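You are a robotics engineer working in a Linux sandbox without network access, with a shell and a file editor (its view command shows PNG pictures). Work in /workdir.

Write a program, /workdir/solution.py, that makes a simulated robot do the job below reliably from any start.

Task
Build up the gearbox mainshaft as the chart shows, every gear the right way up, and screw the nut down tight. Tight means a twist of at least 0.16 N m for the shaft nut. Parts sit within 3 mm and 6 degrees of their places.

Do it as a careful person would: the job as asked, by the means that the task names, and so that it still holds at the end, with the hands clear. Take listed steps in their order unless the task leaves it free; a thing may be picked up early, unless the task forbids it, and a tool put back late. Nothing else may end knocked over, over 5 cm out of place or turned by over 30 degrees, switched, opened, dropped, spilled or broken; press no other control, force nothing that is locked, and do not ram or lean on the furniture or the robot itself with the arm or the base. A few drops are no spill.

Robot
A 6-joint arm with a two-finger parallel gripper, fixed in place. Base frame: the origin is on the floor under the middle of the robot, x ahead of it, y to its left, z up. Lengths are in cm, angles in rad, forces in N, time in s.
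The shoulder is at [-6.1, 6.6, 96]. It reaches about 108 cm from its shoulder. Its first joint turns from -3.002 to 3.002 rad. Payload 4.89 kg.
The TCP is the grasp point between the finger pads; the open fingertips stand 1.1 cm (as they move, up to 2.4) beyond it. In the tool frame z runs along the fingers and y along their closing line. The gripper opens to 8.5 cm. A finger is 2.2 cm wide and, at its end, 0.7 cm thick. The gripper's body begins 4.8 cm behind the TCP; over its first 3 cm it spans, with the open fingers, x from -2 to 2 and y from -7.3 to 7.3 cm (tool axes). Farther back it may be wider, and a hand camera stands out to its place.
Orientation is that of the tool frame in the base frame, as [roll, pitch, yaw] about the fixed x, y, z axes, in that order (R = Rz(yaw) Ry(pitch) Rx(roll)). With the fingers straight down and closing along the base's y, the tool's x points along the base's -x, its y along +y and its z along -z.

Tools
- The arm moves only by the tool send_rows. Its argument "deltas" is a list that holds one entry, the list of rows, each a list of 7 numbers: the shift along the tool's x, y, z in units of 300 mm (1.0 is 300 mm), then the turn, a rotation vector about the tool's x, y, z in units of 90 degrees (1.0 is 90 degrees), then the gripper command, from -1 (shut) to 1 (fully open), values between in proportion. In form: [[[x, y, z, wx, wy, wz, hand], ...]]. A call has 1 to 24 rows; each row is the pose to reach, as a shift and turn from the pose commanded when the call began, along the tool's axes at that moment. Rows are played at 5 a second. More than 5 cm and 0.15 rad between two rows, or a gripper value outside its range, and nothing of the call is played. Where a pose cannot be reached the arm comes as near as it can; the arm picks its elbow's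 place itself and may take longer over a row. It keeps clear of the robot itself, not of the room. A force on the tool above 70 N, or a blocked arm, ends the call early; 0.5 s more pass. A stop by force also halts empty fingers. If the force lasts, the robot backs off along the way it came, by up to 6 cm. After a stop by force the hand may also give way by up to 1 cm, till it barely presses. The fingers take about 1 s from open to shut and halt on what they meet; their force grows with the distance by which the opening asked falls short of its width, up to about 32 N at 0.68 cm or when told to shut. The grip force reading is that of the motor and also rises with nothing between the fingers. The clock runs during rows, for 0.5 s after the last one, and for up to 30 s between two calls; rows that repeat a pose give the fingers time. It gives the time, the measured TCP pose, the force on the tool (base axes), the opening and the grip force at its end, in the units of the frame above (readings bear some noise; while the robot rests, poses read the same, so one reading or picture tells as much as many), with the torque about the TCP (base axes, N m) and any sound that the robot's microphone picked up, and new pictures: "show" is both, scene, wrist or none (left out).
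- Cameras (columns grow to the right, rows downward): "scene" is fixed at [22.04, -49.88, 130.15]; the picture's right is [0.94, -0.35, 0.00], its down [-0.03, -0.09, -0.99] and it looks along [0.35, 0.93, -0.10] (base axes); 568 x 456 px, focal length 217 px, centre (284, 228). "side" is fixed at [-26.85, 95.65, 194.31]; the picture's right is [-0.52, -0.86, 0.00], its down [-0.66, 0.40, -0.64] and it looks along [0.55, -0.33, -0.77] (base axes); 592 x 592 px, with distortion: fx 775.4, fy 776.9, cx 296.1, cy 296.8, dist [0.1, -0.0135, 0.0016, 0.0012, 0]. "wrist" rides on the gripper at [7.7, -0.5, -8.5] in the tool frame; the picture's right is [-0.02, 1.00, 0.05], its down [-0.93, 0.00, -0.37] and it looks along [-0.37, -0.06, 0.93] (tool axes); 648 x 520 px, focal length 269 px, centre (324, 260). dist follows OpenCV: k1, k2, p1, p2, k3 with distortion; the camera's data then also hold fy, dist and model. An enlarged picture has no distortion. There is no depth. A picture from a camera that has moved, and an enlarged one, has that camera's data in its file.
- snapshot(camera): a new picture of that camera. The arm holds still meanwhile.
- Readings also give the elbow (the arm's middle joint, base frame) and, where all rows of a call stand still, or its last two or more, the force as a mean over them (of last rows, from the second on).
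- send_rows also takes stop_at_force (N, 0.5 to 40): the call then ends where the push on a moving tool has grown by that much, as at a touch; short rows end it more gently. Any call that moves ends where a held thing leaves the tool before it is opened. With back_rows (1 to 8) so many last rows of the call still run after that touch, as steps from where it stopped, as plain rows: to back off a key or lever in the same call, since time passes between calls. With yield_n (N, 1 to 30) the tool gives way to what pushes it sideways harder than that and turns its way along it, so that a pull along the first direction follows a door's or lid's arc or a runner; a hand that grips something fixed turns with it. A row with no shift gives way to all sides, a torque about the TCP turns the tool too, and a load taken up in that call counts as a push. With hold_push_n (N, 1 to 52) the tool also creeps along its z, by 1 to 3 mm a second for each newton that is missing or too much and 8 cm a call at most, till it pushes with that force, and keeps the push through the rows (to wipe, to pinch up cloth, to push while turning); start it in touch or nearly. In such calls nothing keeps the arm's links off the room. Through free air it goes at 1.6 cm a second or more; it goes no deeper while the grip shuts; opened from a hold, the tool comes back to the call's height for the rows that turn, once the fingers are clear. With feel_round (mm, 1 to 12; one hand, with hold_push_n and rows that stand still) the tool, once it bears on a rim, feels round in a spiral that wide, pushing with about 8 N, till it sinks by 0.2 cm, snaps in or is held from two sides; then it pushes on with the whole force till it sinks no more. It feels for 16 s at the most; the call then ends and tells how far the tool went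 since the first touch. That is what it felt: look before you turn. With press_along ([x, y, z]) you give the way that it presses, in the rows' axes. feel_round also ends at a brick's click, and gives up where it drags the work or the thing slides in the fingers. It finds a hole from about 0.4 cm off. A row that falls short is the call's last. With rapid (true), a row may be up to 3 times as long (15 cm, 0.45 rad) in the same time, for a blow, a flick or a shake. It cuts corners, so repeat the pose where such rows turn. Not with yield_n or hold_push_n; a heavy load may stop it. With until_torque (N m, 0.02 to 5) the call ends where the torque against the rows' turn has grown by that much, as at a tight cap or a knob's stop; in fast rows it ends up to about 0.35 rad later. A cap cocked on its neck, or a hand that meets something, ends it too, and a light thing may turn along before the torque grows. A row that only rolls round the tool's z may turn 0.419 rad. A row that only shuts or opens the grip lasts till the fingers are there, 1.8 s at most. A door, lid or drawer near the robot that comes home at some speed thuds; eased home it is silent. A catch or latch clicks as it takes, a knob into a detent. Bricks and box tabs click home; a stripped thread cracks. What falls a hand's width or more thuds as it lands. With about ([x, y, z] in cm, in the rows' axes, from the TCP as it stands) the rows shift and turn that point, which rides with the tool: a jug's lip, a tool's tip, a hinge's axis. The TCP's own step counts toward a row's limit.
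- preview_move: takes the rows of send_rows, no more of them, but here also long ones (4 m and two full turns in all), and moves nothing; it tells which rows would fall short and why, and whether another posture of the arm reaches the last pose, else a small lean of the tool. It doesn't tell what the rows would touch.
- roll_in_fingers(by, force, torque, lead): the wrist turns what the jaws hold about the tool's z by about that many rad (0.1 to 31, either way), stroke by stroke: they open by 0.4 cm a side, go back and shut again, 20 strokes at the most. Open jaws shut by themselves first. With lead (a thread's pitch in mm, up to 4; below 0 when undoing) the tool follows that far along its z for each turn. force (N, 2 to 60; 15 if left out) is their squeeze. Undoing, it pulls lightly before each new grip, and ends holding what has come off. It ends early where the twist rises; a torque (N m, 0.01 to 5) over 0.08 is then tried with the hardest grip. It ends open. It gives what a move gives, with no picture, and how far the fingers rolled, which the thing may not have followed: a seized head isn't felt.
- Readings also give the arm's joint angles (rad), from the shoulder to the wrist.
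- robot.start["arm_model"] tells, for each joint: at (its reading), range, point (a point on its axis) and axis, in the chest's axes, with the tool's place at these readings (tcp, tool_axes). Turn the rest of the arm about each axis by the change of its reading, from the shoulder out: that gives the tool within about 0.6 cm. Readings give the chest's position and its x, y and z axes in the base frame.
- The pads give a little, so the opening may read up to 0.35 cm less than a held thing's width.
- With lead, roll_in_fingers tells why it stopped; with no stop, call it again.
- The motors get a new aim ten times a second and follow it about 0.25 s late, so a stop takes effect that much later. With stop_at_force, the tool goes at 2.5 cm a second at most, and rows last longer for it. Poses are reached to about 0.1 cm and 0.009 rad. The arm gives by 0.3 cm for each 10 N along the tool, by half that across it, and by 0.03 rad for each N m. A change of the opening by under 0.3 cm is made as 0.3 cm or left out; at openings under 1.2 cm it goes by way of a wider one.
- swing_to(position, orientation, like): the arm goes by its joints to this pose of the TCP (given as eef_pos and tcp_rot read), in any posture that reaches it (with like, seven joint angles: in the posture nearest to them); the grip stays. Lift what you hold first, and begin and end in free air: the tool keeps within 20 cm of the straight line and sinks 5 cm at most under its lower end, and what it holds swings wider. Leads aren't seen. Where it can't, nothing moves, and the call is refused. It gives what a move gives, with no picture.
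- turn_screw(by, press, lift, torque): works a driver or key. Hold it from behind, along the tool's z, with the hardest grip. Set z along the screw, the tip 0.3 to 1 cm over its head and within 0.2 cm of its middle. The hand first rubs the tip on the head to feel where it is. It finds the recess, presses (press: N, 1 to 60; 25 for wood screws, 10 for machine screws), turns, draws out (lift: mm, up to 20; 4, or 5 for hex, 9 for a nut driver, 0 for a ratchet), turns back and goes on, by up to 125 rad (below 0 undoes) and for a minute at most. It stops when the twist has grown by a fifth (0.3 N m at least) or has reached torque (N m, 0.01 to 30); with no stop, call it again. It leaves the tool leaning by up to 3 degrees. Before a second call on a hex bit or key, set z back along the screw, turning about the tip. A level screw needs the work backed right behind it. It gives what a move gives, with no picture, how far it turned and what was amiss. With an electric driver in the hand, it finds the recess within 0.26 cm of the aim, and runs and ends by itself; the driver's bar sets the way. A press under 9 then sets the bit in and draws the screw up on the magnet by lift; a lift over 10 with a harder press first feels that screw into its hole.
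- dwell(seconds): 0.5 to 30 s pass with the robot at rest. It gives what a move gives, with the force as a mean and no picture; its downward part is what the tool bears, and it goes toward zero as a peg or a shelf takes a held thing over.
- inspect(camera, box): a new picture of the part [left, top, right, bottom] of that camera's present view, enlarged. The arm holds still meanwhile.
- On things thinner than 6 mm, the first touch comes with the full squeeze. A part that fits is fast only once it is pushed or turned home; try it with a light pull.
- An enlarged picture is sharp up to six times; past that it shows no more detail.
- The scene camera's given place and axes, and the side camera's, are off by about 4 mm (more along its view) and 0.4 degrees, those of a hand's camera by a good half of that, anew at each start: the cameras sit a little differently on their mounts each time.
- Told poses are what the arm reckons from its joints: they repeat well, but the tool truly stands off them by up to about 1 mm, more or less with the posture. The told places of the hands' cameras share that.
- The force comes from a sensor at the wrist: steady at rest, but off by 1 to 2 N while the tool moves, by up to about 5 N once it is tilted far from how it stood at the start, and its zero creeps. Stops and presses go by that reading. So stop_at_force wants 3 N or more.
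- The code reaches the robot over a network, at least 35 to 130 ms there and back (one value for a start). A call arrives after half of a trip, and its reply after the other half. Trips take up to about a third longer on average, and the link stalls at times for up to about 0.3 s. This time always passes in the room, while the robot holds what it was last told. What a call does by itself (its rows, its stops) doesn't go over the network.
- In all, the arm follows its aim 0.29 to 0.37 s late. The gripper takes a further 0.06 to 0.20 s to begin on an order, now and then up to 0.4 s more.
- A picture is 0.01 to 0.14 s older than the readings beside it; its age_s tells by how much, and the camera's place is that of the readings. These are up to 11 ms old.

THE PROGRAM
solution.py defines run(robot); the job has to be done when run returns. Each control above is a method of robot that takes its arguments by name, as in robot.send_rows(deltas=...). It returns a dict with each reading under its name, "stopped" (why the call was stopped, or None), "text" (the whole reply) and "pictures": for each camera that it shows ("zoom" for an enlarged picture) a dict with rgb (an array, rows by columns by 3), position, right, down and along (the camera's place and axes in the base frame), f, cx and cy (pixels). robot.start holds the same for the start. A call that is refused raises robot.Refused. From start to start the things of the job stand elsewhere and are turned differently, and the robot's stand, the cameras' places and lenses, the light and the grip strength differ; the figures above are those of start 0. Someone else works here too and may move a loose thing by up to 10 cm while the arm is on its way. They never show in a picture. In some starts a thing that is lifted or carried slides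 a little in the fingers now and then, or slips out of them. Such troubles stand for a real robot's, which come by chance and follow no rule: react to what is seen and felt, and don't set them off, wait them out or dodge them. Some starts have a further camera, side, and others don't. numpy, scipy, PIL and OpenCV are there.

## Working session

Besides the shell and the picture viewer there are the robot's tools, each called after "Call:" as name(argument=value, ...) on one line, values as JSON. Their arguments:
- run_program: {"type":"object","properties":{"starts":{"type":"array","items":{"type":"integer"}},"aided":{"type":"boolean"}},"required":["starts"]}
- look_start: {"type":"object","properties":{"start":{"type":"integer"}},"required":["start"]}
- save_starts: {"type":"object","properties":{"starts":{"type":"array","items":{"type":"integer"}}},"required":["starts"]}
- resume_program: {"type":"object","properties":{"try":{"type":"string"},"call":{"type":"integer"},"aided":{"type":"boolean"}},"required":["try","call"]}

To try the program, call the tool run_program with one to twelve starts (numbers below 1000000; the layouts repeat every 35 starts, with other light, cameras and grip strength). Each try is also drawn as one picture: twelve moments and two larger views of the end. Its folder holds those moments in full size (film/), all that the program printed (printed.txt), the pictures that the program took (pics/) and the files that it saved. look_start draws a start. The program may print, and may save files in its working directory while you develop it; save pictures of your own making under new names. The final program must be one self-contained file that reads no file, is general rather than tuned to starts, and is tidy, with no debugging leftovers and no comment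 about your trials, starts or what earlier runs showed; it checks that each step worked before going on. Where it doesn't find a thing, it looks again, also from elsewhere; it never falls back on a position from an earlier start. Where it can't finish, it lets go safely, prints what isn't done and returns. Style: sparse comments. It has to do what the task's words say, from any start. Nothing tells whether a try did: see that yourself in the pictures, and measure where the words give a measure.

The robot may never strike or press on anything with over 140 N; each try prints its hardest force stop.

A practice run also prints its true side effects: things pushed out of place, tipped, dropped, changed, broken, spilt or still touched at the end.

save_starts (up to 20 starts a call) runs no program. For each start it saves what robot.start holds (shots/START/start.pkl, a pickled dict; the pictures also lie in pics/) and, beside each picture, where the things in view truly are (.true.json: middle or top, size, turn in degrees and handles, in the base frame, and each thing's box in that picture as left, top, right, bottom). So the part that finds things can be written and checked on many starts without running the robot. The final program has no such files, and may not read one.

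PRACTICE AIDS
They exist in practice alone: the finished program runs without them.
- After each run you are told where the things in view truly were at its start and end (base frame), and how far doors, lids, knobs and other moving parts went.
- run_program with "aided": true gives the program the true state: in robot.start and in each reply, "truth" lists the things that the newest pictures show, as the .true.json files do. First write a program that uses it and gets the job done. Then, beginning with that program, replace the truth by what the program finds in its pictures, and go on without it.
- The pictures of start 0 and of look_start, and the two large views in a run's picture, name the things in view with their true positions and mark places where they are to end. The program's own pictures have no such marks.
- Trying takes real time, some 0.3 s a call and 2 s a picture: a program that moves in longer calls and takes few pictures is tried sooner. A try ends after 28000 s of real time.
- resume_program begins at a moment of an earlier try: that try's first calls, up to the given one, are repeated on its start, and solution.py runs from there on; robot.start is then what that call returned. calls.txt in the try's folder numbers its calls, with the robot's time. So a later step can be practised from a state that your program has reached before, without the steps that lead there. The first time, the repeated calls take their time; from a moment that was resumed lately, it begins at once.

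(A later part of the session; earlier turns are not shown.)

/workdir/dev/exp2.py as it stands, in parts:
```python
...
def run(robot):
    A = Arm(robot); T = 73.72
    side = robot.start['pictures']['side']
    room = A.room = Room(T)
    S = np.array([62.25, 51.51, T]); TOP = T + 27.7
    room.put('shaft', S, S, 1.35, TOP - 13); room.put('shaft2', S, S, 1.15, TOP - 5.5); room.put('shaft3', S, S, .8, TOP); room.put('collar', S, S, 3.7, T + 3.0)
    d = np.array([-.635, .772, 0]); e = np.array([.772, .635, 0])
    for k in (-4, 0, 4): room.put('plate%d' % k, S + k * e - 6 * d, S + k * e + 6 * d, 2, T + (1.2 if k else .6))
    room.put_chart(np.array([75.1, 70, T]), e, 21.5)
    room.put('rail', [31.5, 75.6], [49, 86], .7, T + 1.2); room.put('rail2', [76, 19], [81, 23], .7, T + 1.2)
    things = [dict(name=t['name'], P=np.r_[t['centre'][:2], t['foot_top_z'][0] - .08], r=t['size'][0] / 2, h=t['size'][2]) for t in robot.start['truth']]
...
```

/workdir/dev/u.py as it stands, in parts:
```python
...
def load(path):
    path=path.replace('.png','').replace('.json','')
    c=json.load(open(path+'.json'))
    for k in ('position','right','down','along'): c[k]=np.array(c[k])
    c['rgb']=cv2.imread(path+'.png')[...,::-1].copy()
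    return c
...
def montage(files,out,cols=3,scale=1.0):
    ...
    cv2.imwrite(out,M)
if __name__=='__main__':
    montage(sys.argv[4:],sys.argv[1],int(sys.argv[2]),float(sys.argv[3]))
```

View /workdir/pics/m.png

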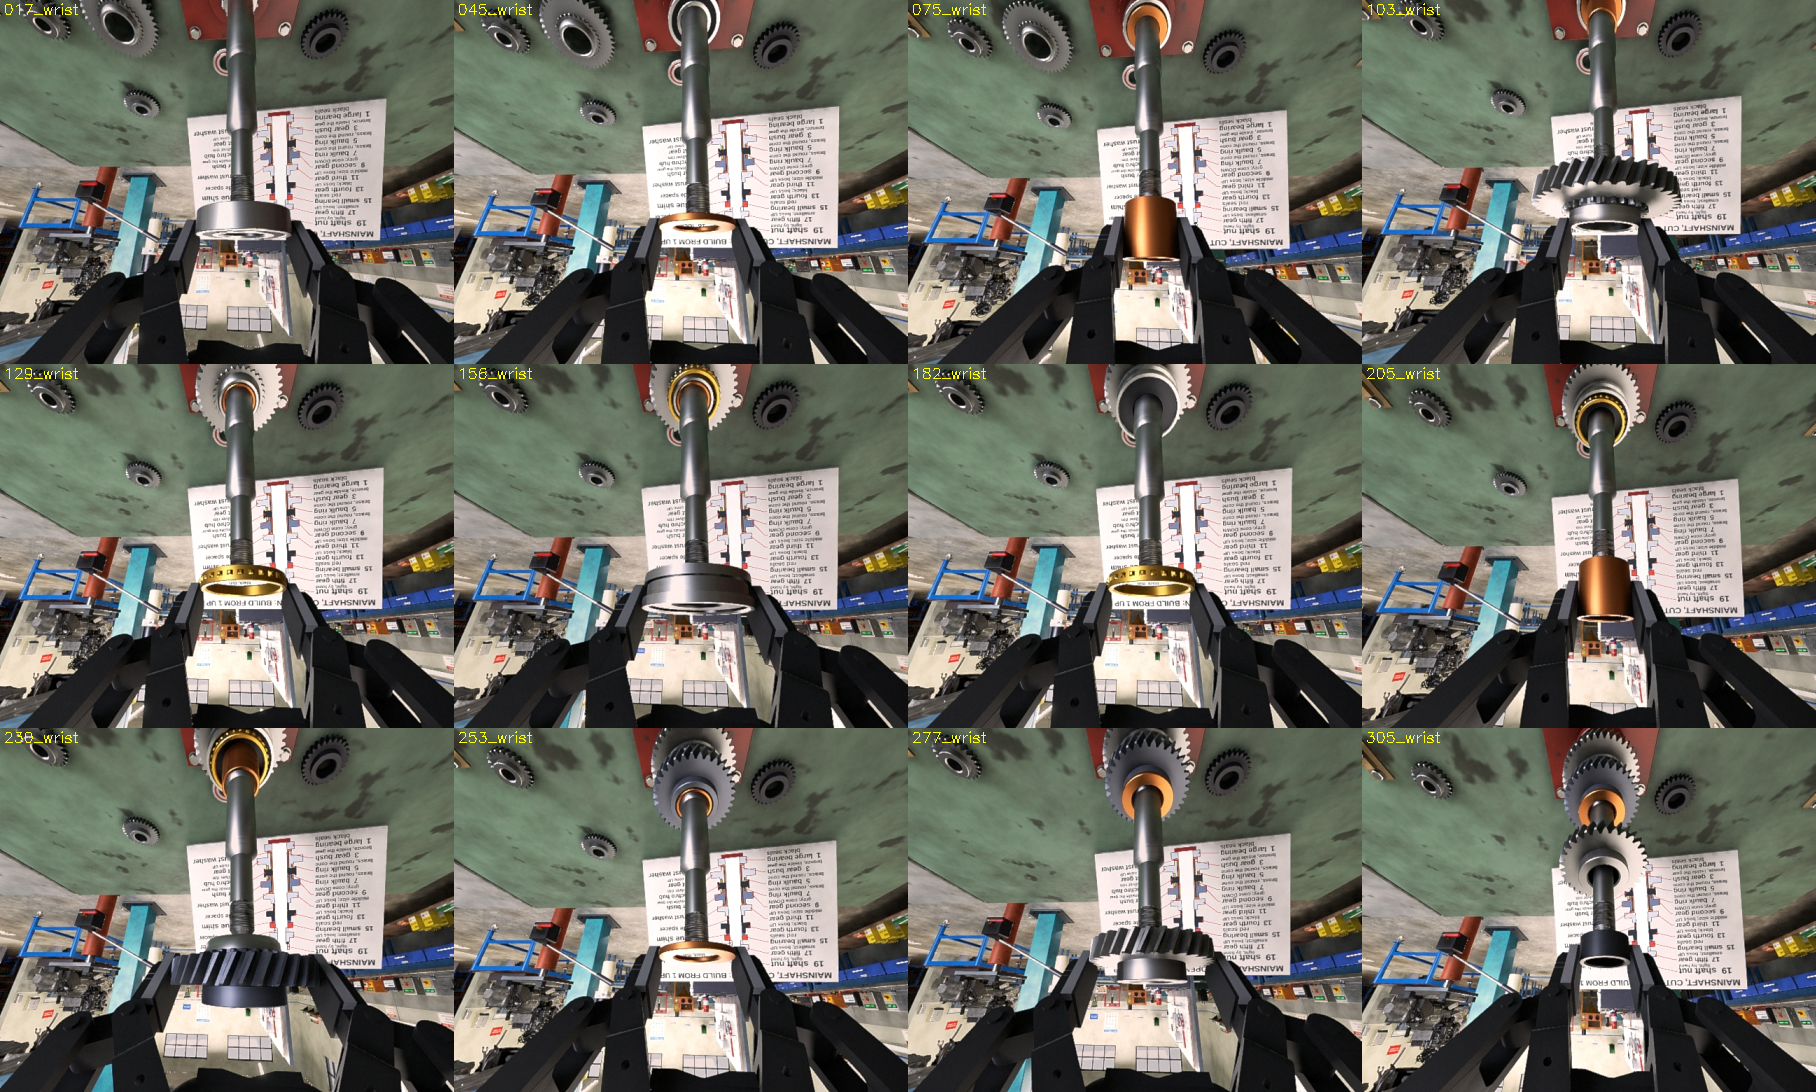

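View /workdir/pics/m2.png

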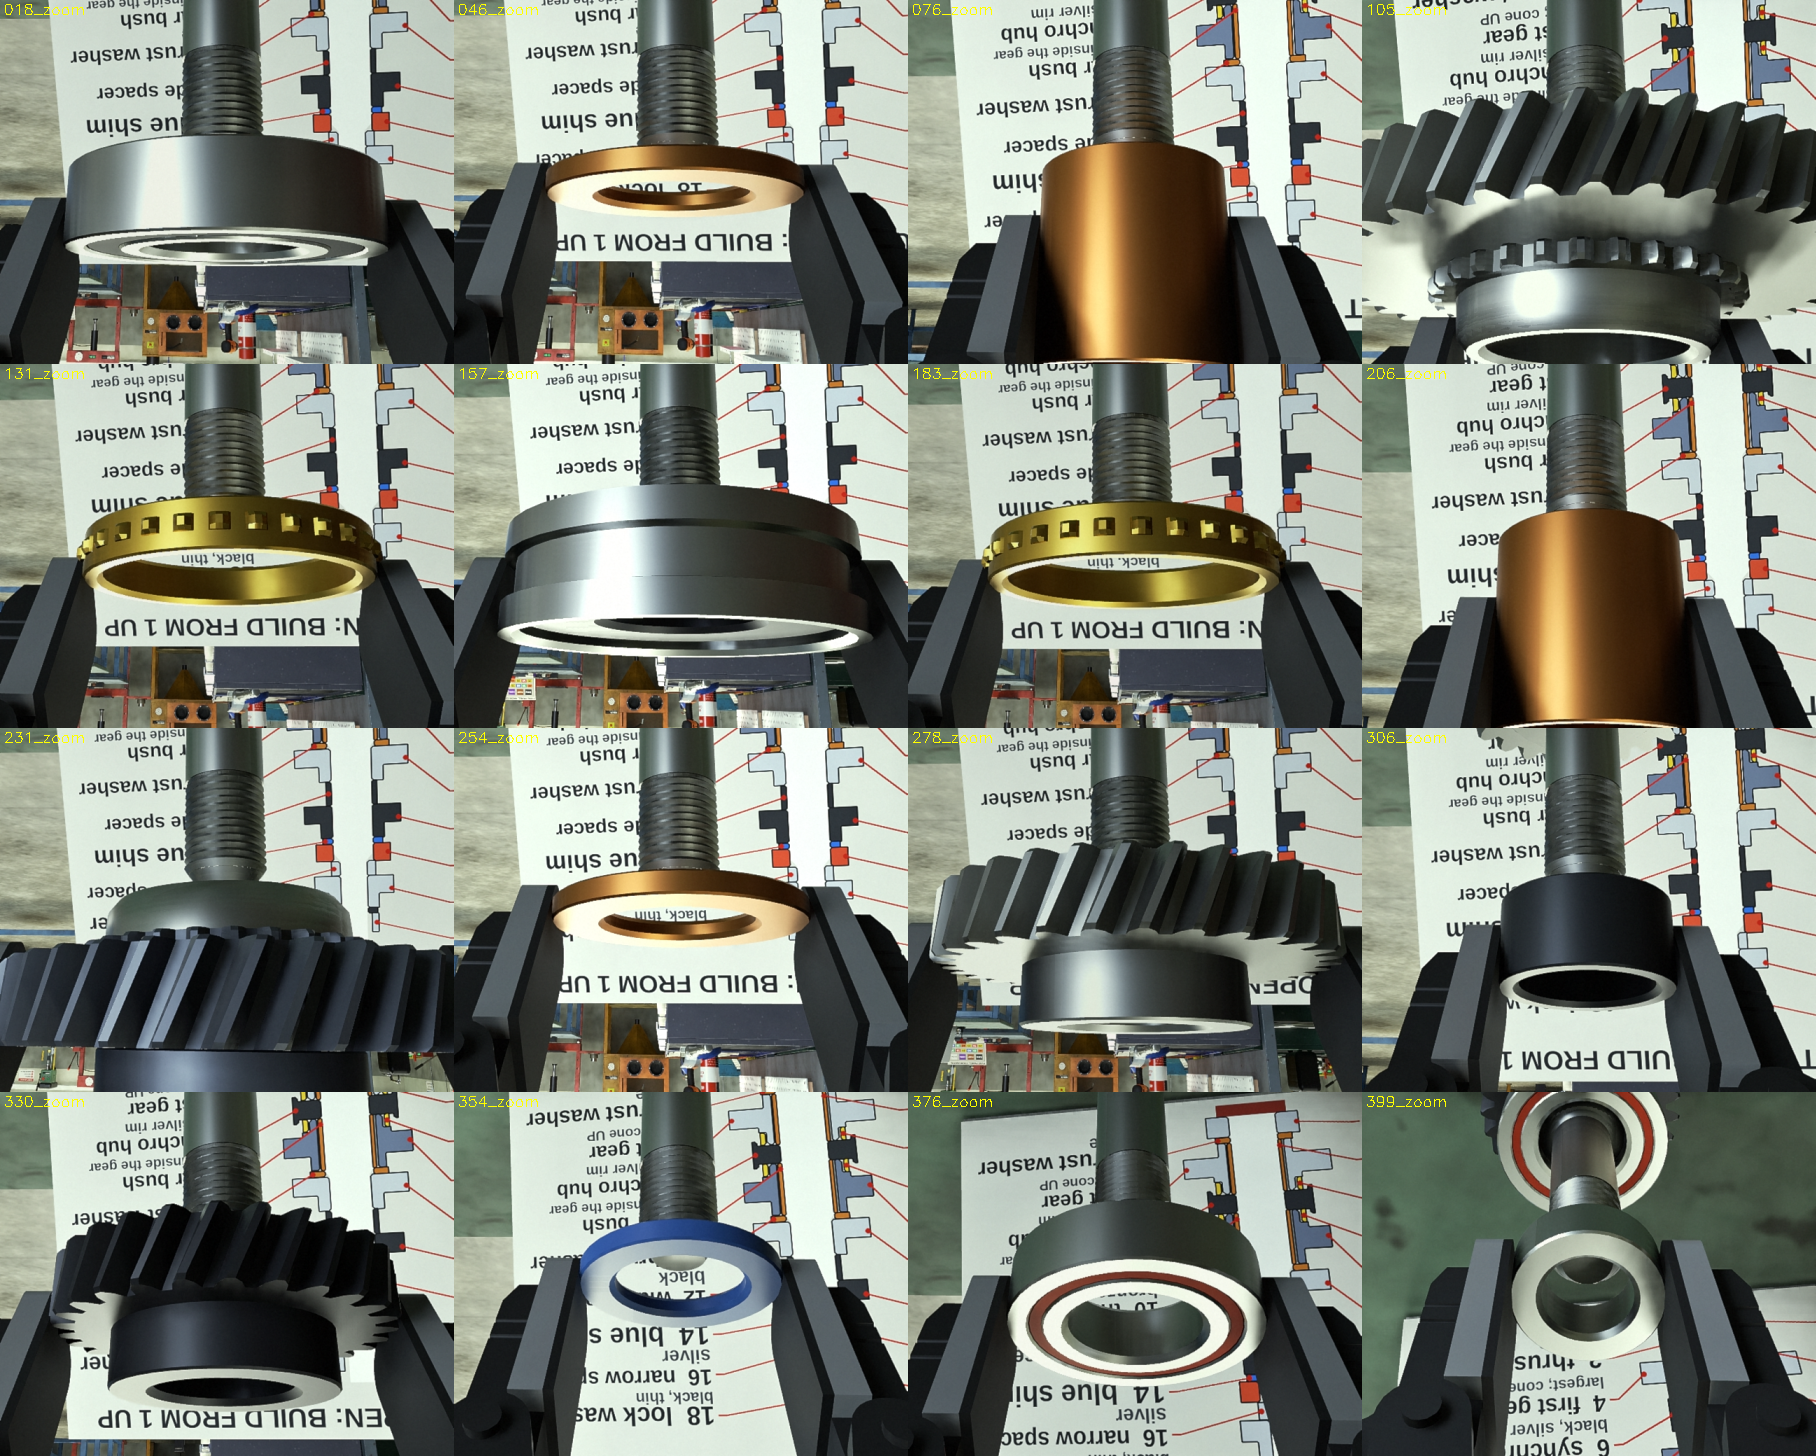

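```bash
cd /workdir && P=runs/007_start0/pics; python3 dev/u.py pics/m.png 4 0.7 $P/{029,058,087,115,140,166,192,215,240,262,290,314,338,360,384,407,433,452}_wrist.png $P/{422,446}_zoom.png; grep -A45 '===== 11' runs/007_start0/printed.txt | cut -c1-260 | head -40
```

```text
===== 11 third gear clear 3.52 bench 1.58 shaft 1.14 lean 44 da 0
 402.1 down | p [88.66 43.89 75.77] err [-0.02  0.04 -0.05] rerr [-0.     0.003  0.001] F [-2.6  0.9  3. ] T [-0.16, 0.01, -0.14] w 8.28 g 0.0  []
 403.8 shut | p [88.59 43.84 75.78] err [-0.09 -0.01 -0.04] rerr [0.001 0.001 0.001] F [-2.6  1.4  3.3] T [-0.11, -0.03, -0.1] w 7.03 g 31.2  []
 405.6 lifted | p [88.66 43.89 80.71] err [-0.02  0.04 -0.11] rerr [0.    0.003 0.001] F [-2.8  0.5 -0.6] T [-0.11, 0.0, -0.14] w 7.03 g 31.4  []
      truth lifted dev [-0.07 -0.15  0.07] tilt 0 foot 5.0
 413.9 above | p [ 61.82  51.25 103.94] err [ 0.02  0.05 -0.09] rerr [0.004 0.001 0.005] F [-2.3  0.3 -1. ] T [-0.15, -0.05, -0.13] w 7.03 g 31.3  []
      truth above dev [-0.08 -0.1   0.04] tilt 0 foot 28.1
 416.4   to 24.7 at 24.78 off [-0.07 -0.01] df [0.2 0.3 0.3] | p [ 61.82  51.25 100.56] err [ 0.02  0.05 -0.01] rerr [0.004 0.001 0.005] F [-2.1  0.6 -0.8] T [-0.21, 0.03, -0.15] w 7.03 g 31.4  []
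 419.0   to 19.7 at 21.45 off [-0.04 -0.01] df [0.3 1.  0.1] | p [61.85 51.26 97.23] err [0. 0. 0.] rerr [0. 0. 0.] F [-2.   1.3 -0.9] T [-0.15, -0.01, -0.14] w 6.99 g 31.0 stopped in row 10: the force on the tool changed by as much as was asked; the commanded
 420.1   to 19.7 at 21.30 off [ 0.01 -0.  ] df [ 2.6  3.1 -0.4] | p [61.89 51.27 97.08] err [0. 0. 0.] rerr [0. 0. 0.] F [ 0.3  3.4 -1.4] T [-0.14, 0.02, -0.12] w 6.99 g 31.0 stopped in row 3: the force on the tool changed by as much as was asked; the commande
 422.4   to 19.7 at 21.20 off [0.02 0.04] df [ 0.4 -0.4  1.2] | p [61.91 51.31 96.98] err [0. 0. 0.] rerr [0. 0. 0.] F [-1.9 -0.1  0.2] T [-0.19, 0.06, -0.1] w 6.99 g 31.2 stopped in row 3: the force on the tool changed by as much as was asked; the commanded p
 423.5   to 14.9 at 21.18 off [0.02 0.04] df [-0.3  0.2  1.4] | p [61.91 51.31 96.96] err [0. 0. 0.] rerr [0. 0. 0.] F [-2.6  0.5  0.4] T [-0.21, 0.03, -0.14] w 6.99 g 31.4 stopped in row 3: the force on the tool changed by as much as was asked; the commanded 
 424.6   to 14.9 at 21.17 off [0.03 0.05] df [0.1 0.2 1.5] | p [61.92 51.32 96.95] err [0. 0. 0.] rerr [0. 0. 0.] F [-2.2  0.5  0.5] T [-0.18, 0.06, -0.09] w 6.99 g 31.2 stopped in row 3: the force on the tool changed by as much as was asked; the commanded pos
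 425.7   to 14.9 at 21.12 off [0.02 0.06] df [-0.3 -0.   1.2] | p [61.91 51.34 96.9 ] err [0. 0. 0.] rerr [0. 0. 0.] F [-2.6  0.3  0.2] T [-0.19, 0.0, -0.13] w 6.99 g 31.5 stopped in row 3: the force on the tool changed by as much as was asked; the commanded p
 426.8   to 14.3 at 21.09 off [0.03 0.07] df [-0.5 -0.4  0.4] | p [61.92 51.34 96.87] err [0. 0. 0.] rerr [0. 0. 0.] F [-2.8 -0.1 -0.6] T [-0.17, -0.03, -0.13] w 6.99 g 30.6 stopped in row 3: the force on the tool changed by as much as was asked; the commanded
 428.3 open | p [61.8  51.29 96.94] err [-0.12 -0.05  0.07] rerr [0. 0. 0.] F [-2.4  0.   2. ] T [-0.13, 0.0, -0.1] w 8.28 g 0.0  []
[('third gear', [-0.0, -0.1], 20.3, 9)] want 14.6
 430.1 left | p [ 57.79  48.73 101.97] err [-0.02 -0.01  0.06] rerr [0. 0. 0.] F [-2.5  0.5  2.4] T [-0.15, -0.06, -0.17] w 8.28 g 0.0  []
===== 12 wide spacer clear 0.42 bench 3.44 shaft 1.44 lean 38 da 10
 440.2 down | p [54.29 48.09 76.44] err [-0.18 -0.03  0.05] rerr [ 0.003  0.006 -0.007] F [-1.7  0.   2.1] T [-0.12, -0.05, -0.06] w 4.48 g 0.1  []
 442.1 shut | p [54.37 48.06 76.45] err [-0.1  -0.06  0.06] rerr [ 0.     0.    -0.008] F [-1.8  0.3  2.8] T [-0.17, -0.03, -0.11] w 3.19 g 31.5  []
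 443.8 lifted | p [54.39 48.08 81.46] err [-0.08 -0.04  0.07] rerr [-0.001 -0.001 -0.008] F [-1.6  0.3  1.7] T [-0.11, -0.08, -0.09] w 3.19 g 31.6  []
      truth lifted dev [ 0.08 -0.02 -0.01] tilt 0 foot 5.0
 451.7 above | p [ 61.64  51.12 104.65] err [-0.07 -0.06  0.06] rerr [ 0.003  0.003 -0.004] F [-2.1  0.7  2.4] T [-0.22, -0.02, -0.13] w 3.19 g 31.7  []
      truth above dev [ 0.05 -0.06  0.  ] tilt 0 foot 28.2
 454.3   to 24.7 at 24.66 off [0.01 0.06] df [ 0.3 -0.4 -0.1] | p [ 61.65  51.13 101.11] err [-0.06 -0.05  0.01] rerr [ 0.003  0.003 -0.004] F [-1.8  0.3  2.3] T [-0.19, 0.0, -0.09] w 3.19 g 32.1  []
 457.4   to 19.7 at 19.71 off [-0.01  0.06] df [ 0.1 -0.6 -0.4] | p [61.63 51.13 96.16] err [-0.08 -0.05  0.02] rerr [ 0.003  0.003 -0.004] F [-2.   0.1  2. ] T [-0.09, -0.05, -0.04] w 3.19 g 31.5  []
 459.7   to 17.1 at 17.08 off [0.  0.1] df [ 0.1 -0.7  0.1] | p [61.64 51.17 93.53] err [-0.07 -0.01  0.  ] rerr [ 0.003  0.003 -0.004] F [-2.   0.   2.5] T [-0.09, -0.02, -0.05] w 3.19 g 32.2  []
 461.2   to 16.5 at 16.80 off [0.03 0.08] df [-0.3 -0.5  3.6] | p [61.66 51.15 93.25] err [-0.05 -0.03  0.3 ] rerr [ 0.003  0.    -0.005] F [-2.4  0.2  6. ] T [-0.18, -0.02, -0.08] w 3.19 g 31.5  []
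 462.6 open | p [61.64 51.15 93.  ] err [-0.07 -0.03  0.05] rerr [ 0.003  0.    -0.005] F [-1.9  0.1  3.1] T [-0.15, -0.02, -0.09] w 4.41 g 0.0  []
[('wide spacer', [0.0, -0.0], 16.8, 0)] want 16.8
 464.3 left | p [58.01 48.83 98.46] err [-0.06 -0.05 -0.01] rerr [ 0.003  0.    -0.005] F [-1.9  0.6  2.4] T [-0.15, -0.04, -0.13] w 4.41 g 0.0  []
===== 13 fourth gear clear 1.97 bench 3.06 shaft 1.51 lean 38 da -90
 477.0 down | p [60.73 65.47 76.05] err [ 0.01 -0.07  0.04] rerr [-0.006 -0.001 -0.006] F [-3.1  0.   2.2] T [0.21, -0.22, 0.19] w 7.3 g 0.0  []
 478.7 shut | p [60.72 65.46 76.09] err [ 0.   -0.08  0.08] rerr [ 0.001 -0.002 -0.007] F [-3.  -0.   2.4] T [0.17, -0.13, 0.18] w 6.0 g 31.7  []
 480.4 lifted | p [60.74 65.46 81.03] err [ 0.02 -0.08  0.02] rerr [ 0.001 -0.001 -0.006] F [-3.3  0.  -0. ] T [0.21, -0.21, 0.16] w 6.0 g 32.0  []
      truth lifted dev [ 0.08 -0.    0.06] tilt 0 foot 4.9
 489.7 above | p [ 62.02  51.3  104.21] err [-0.02 -0.07 -0.01] rerr [ 0.001  0.006 -0.007] F [-2.6  0.5 -0. ] T [-0.18, -0.08, -0.13] w 6.0 g 31.8  []
      truth above dev [ 0.1  -0.02  0.08] tilt 1 foot 28.1
 492.3   to 24.7 at 24.72 off [0.03 0.03] df [ 0.7 -0.4  0.2] | p [ 62.    51.32 100.81] err [-0.04 -0.05  0.01] rerr [ 0.001  0.006 -0.007] F [-1.9  0.1  0.1] T [-0.14, 0.05, -0.05] w 6.0 g 32.0  []
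```

View /workdir/pics/m.png

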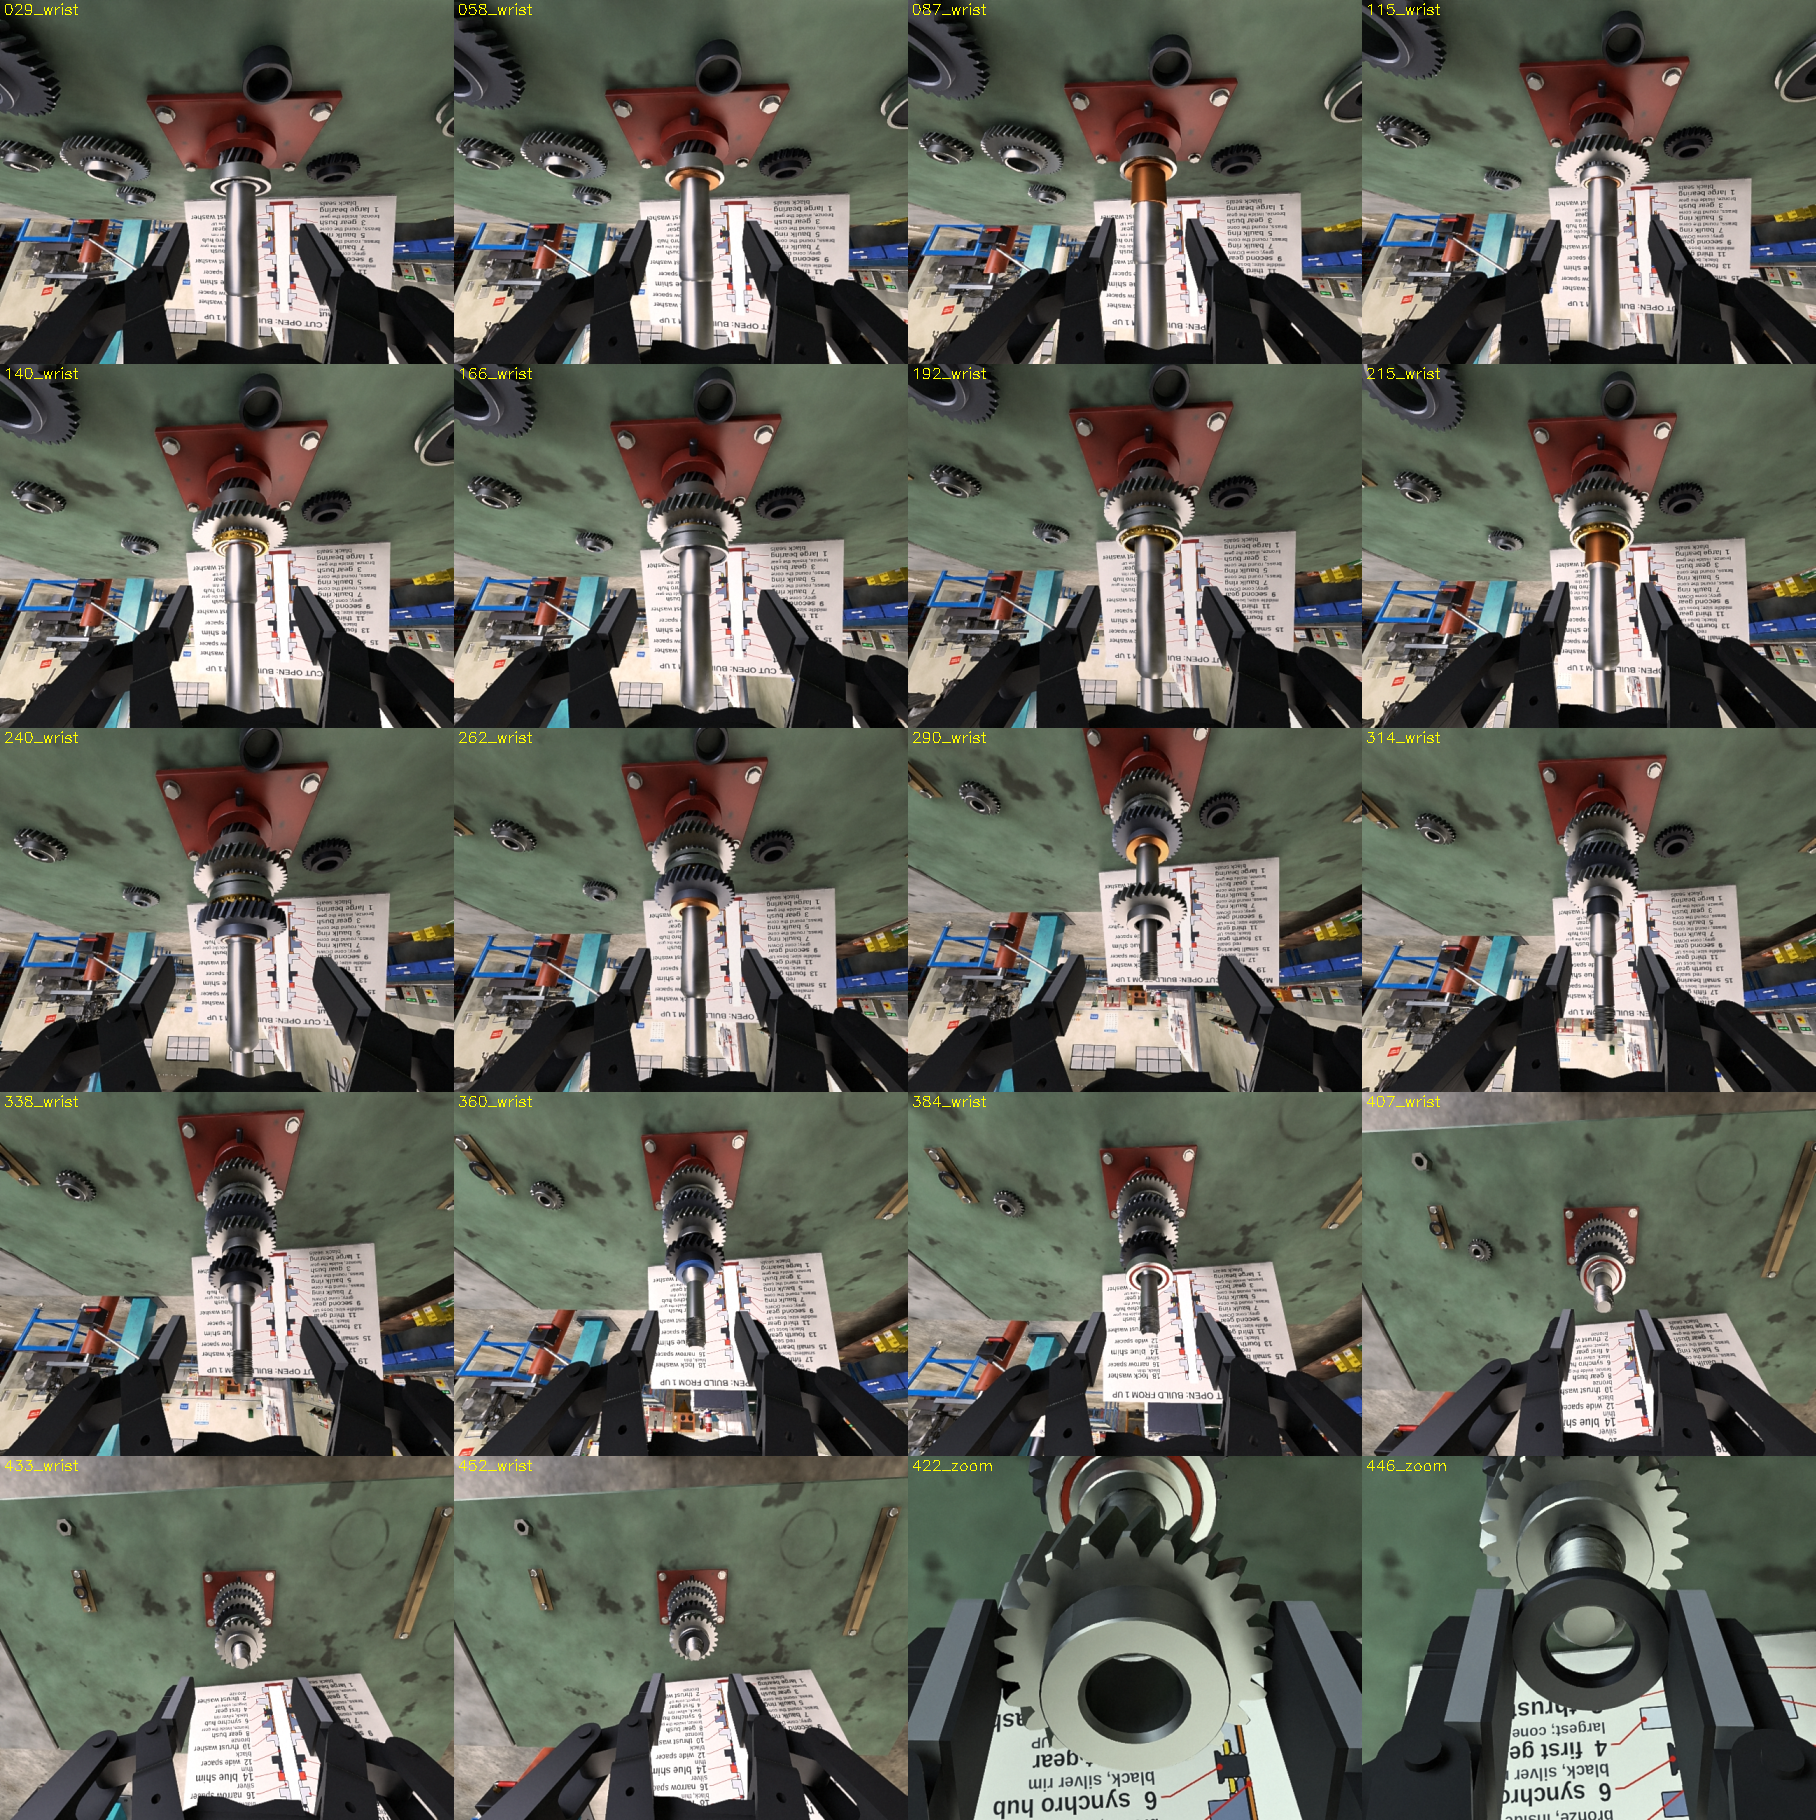

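```bash
cd /workdir && cat > dev/ortho_all.py <<'E'
import sys; sys.path.insert(0,'dev')
from u import *
def ortho(c,z,x0,y0,n,res):
    X,Y=np.meshgrid(x0+np.arange(n)*res,y0+np.arange(n)[::-1]*res)
    d=np.stack([X,Y,np.full_like(X,z)],-1)-c['position']
    a,b,w=d@np.array(c['right']),d@np.array(c['down']),d@np.array(c['along'])
    x,y=a/w,b/w
    if 'dist' in c:
        k1,k2,p1,p2,k3=c['dist']; r2=x*x+y*y; g=1+k1*r2+k2*r2**2+k3*r2**3
        x,y=x*g+2*p1*x*y+p2*(r2+2*x*x),y*g+p1*(r2+2*y*y)+2*p2*x*y
    u=c['cx']+c['f']*x; v=c['cy']+c.get('fy',c['f'])*y
    u[w<1]=-9
    return cv2.remap(c['rgb'],(u-.5).astype(np.float32),(v-.5).astype(np.float32),cv2.INTER_LINEAR)
if __name__=='__main__':
  for cam in ('side','wrist','scene'):
    ims=[]
    for s in range(35):
        st=pickle.load(open(f'shots/{s}/start.pkl','rb')); c=st['pictures'][cam]
        if s==0: print(cam,{k:v for k,v in c.items() if k!='rgb'})
        c={k:(np.array(v) if k in('position',) else v) for k,v in c.items()}
        im=ortho(c,74.5,-20,-100,300,0.72)[...,::-1].copy(); cv2.putText(im,str(s),(3,14),0,.5,(0,255,255),1); ims.append(im)
    montage(ims,f'pics/o_{cam}.png',7,.9)
E
python3 dev/ortho_all.py; python3 - <<'E'
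import pickle
print([ (s, [k for k,c in pickle.load(open(f'/workdir/shots/{s}/start.pkl','rb'))['pictures'].items() if 'dist' in c]) for s in range(35)])
E
```

```text
side {'position': array([-26.85,  95.65, 194.31]), 'right': array([-0.5153, -0.857 ,  0.    ]), 'down': array([-0.6598,  0.3968, -0.6381]), 'along': array([ 0.5469, -0.3289, -0.7699]), 'f': 775.4, 'cx': 296.1, 'cy': 296.8, 'fy': 776.9, 'dist': array([ 0.1   , -0.0135,  0.0016,  0.0012,  0.    ]), 'model': 'radial', 'age_s': 0.109}
wrist {'position': array([  5.79,  41.11, 131.43]), 'right': array([ 0.0208,  0.9984, -0.0521]), 'down': array([9.288e-01, 1.000e-04, 3.706e-01]), 'along': array([ 0.37  , -0.0561, -0.9274]), 'f': 268.6, 'cx': 324.0, 'cy': 260.0, 'age_s': 0.114}
scene {'position': array([ 22.04, -49.88, 130.15]), 'right': array([ 0.9374, -0.3482,  0.    ]), 'down': array([-0.0347, -0.0933, -0.995 ]), 'along': array([ 0.3464,  0.9328, -0.0995]), 'f': 216.9, 'cx': 284.0, 'cy': 228.0, 'age_s': 0.102}
[(0, ['side']), (1, ['side']), (2, ['side']), (3, ['side']), (4, ['side']), (5, ['side']), (6, ['side']), (7, ['side']), (8, ['side']), (9, ['side']), (10, ['side']), (11, ['side']), (12, ['side']), (13, ['side']), (14, ['side']), (15, ['side']), (16, ['side']), (17, ['side']), (18, ['side']), (19, ['side']), (20, ['side']), (21, ['side']), (22, ['side']), (23, ['side']), (24, ['side']), (25, ['side']), (26, ['side']), (27, ['side']), (28, ['side']), (29, ['side']), (30, ['side']), (31, ['side']), (32, ['side']), (33, ['side']), (34, ['side'])]
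```

View /workdir/pics/o_side.png

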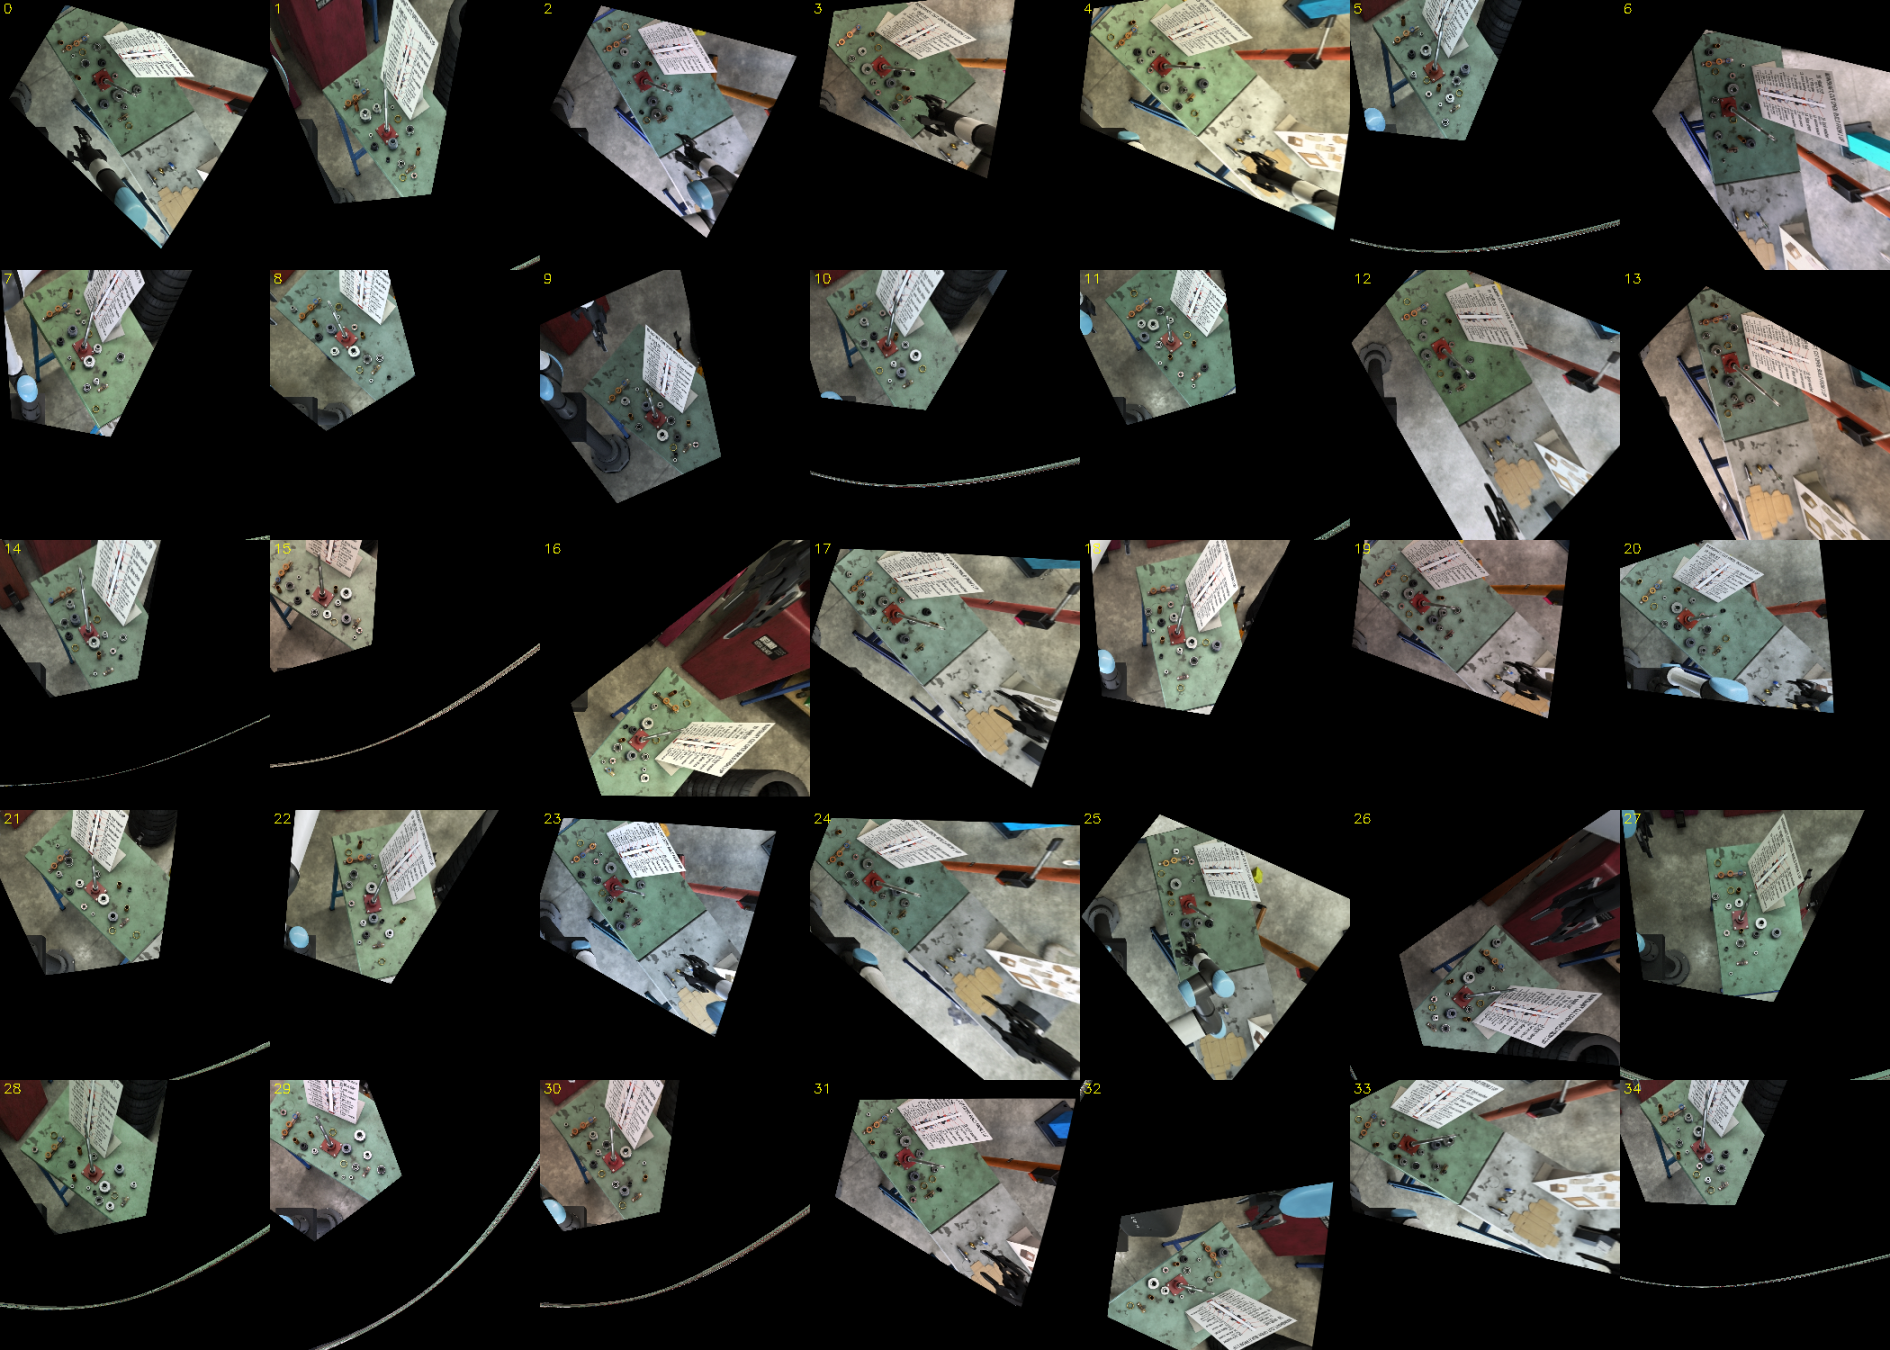

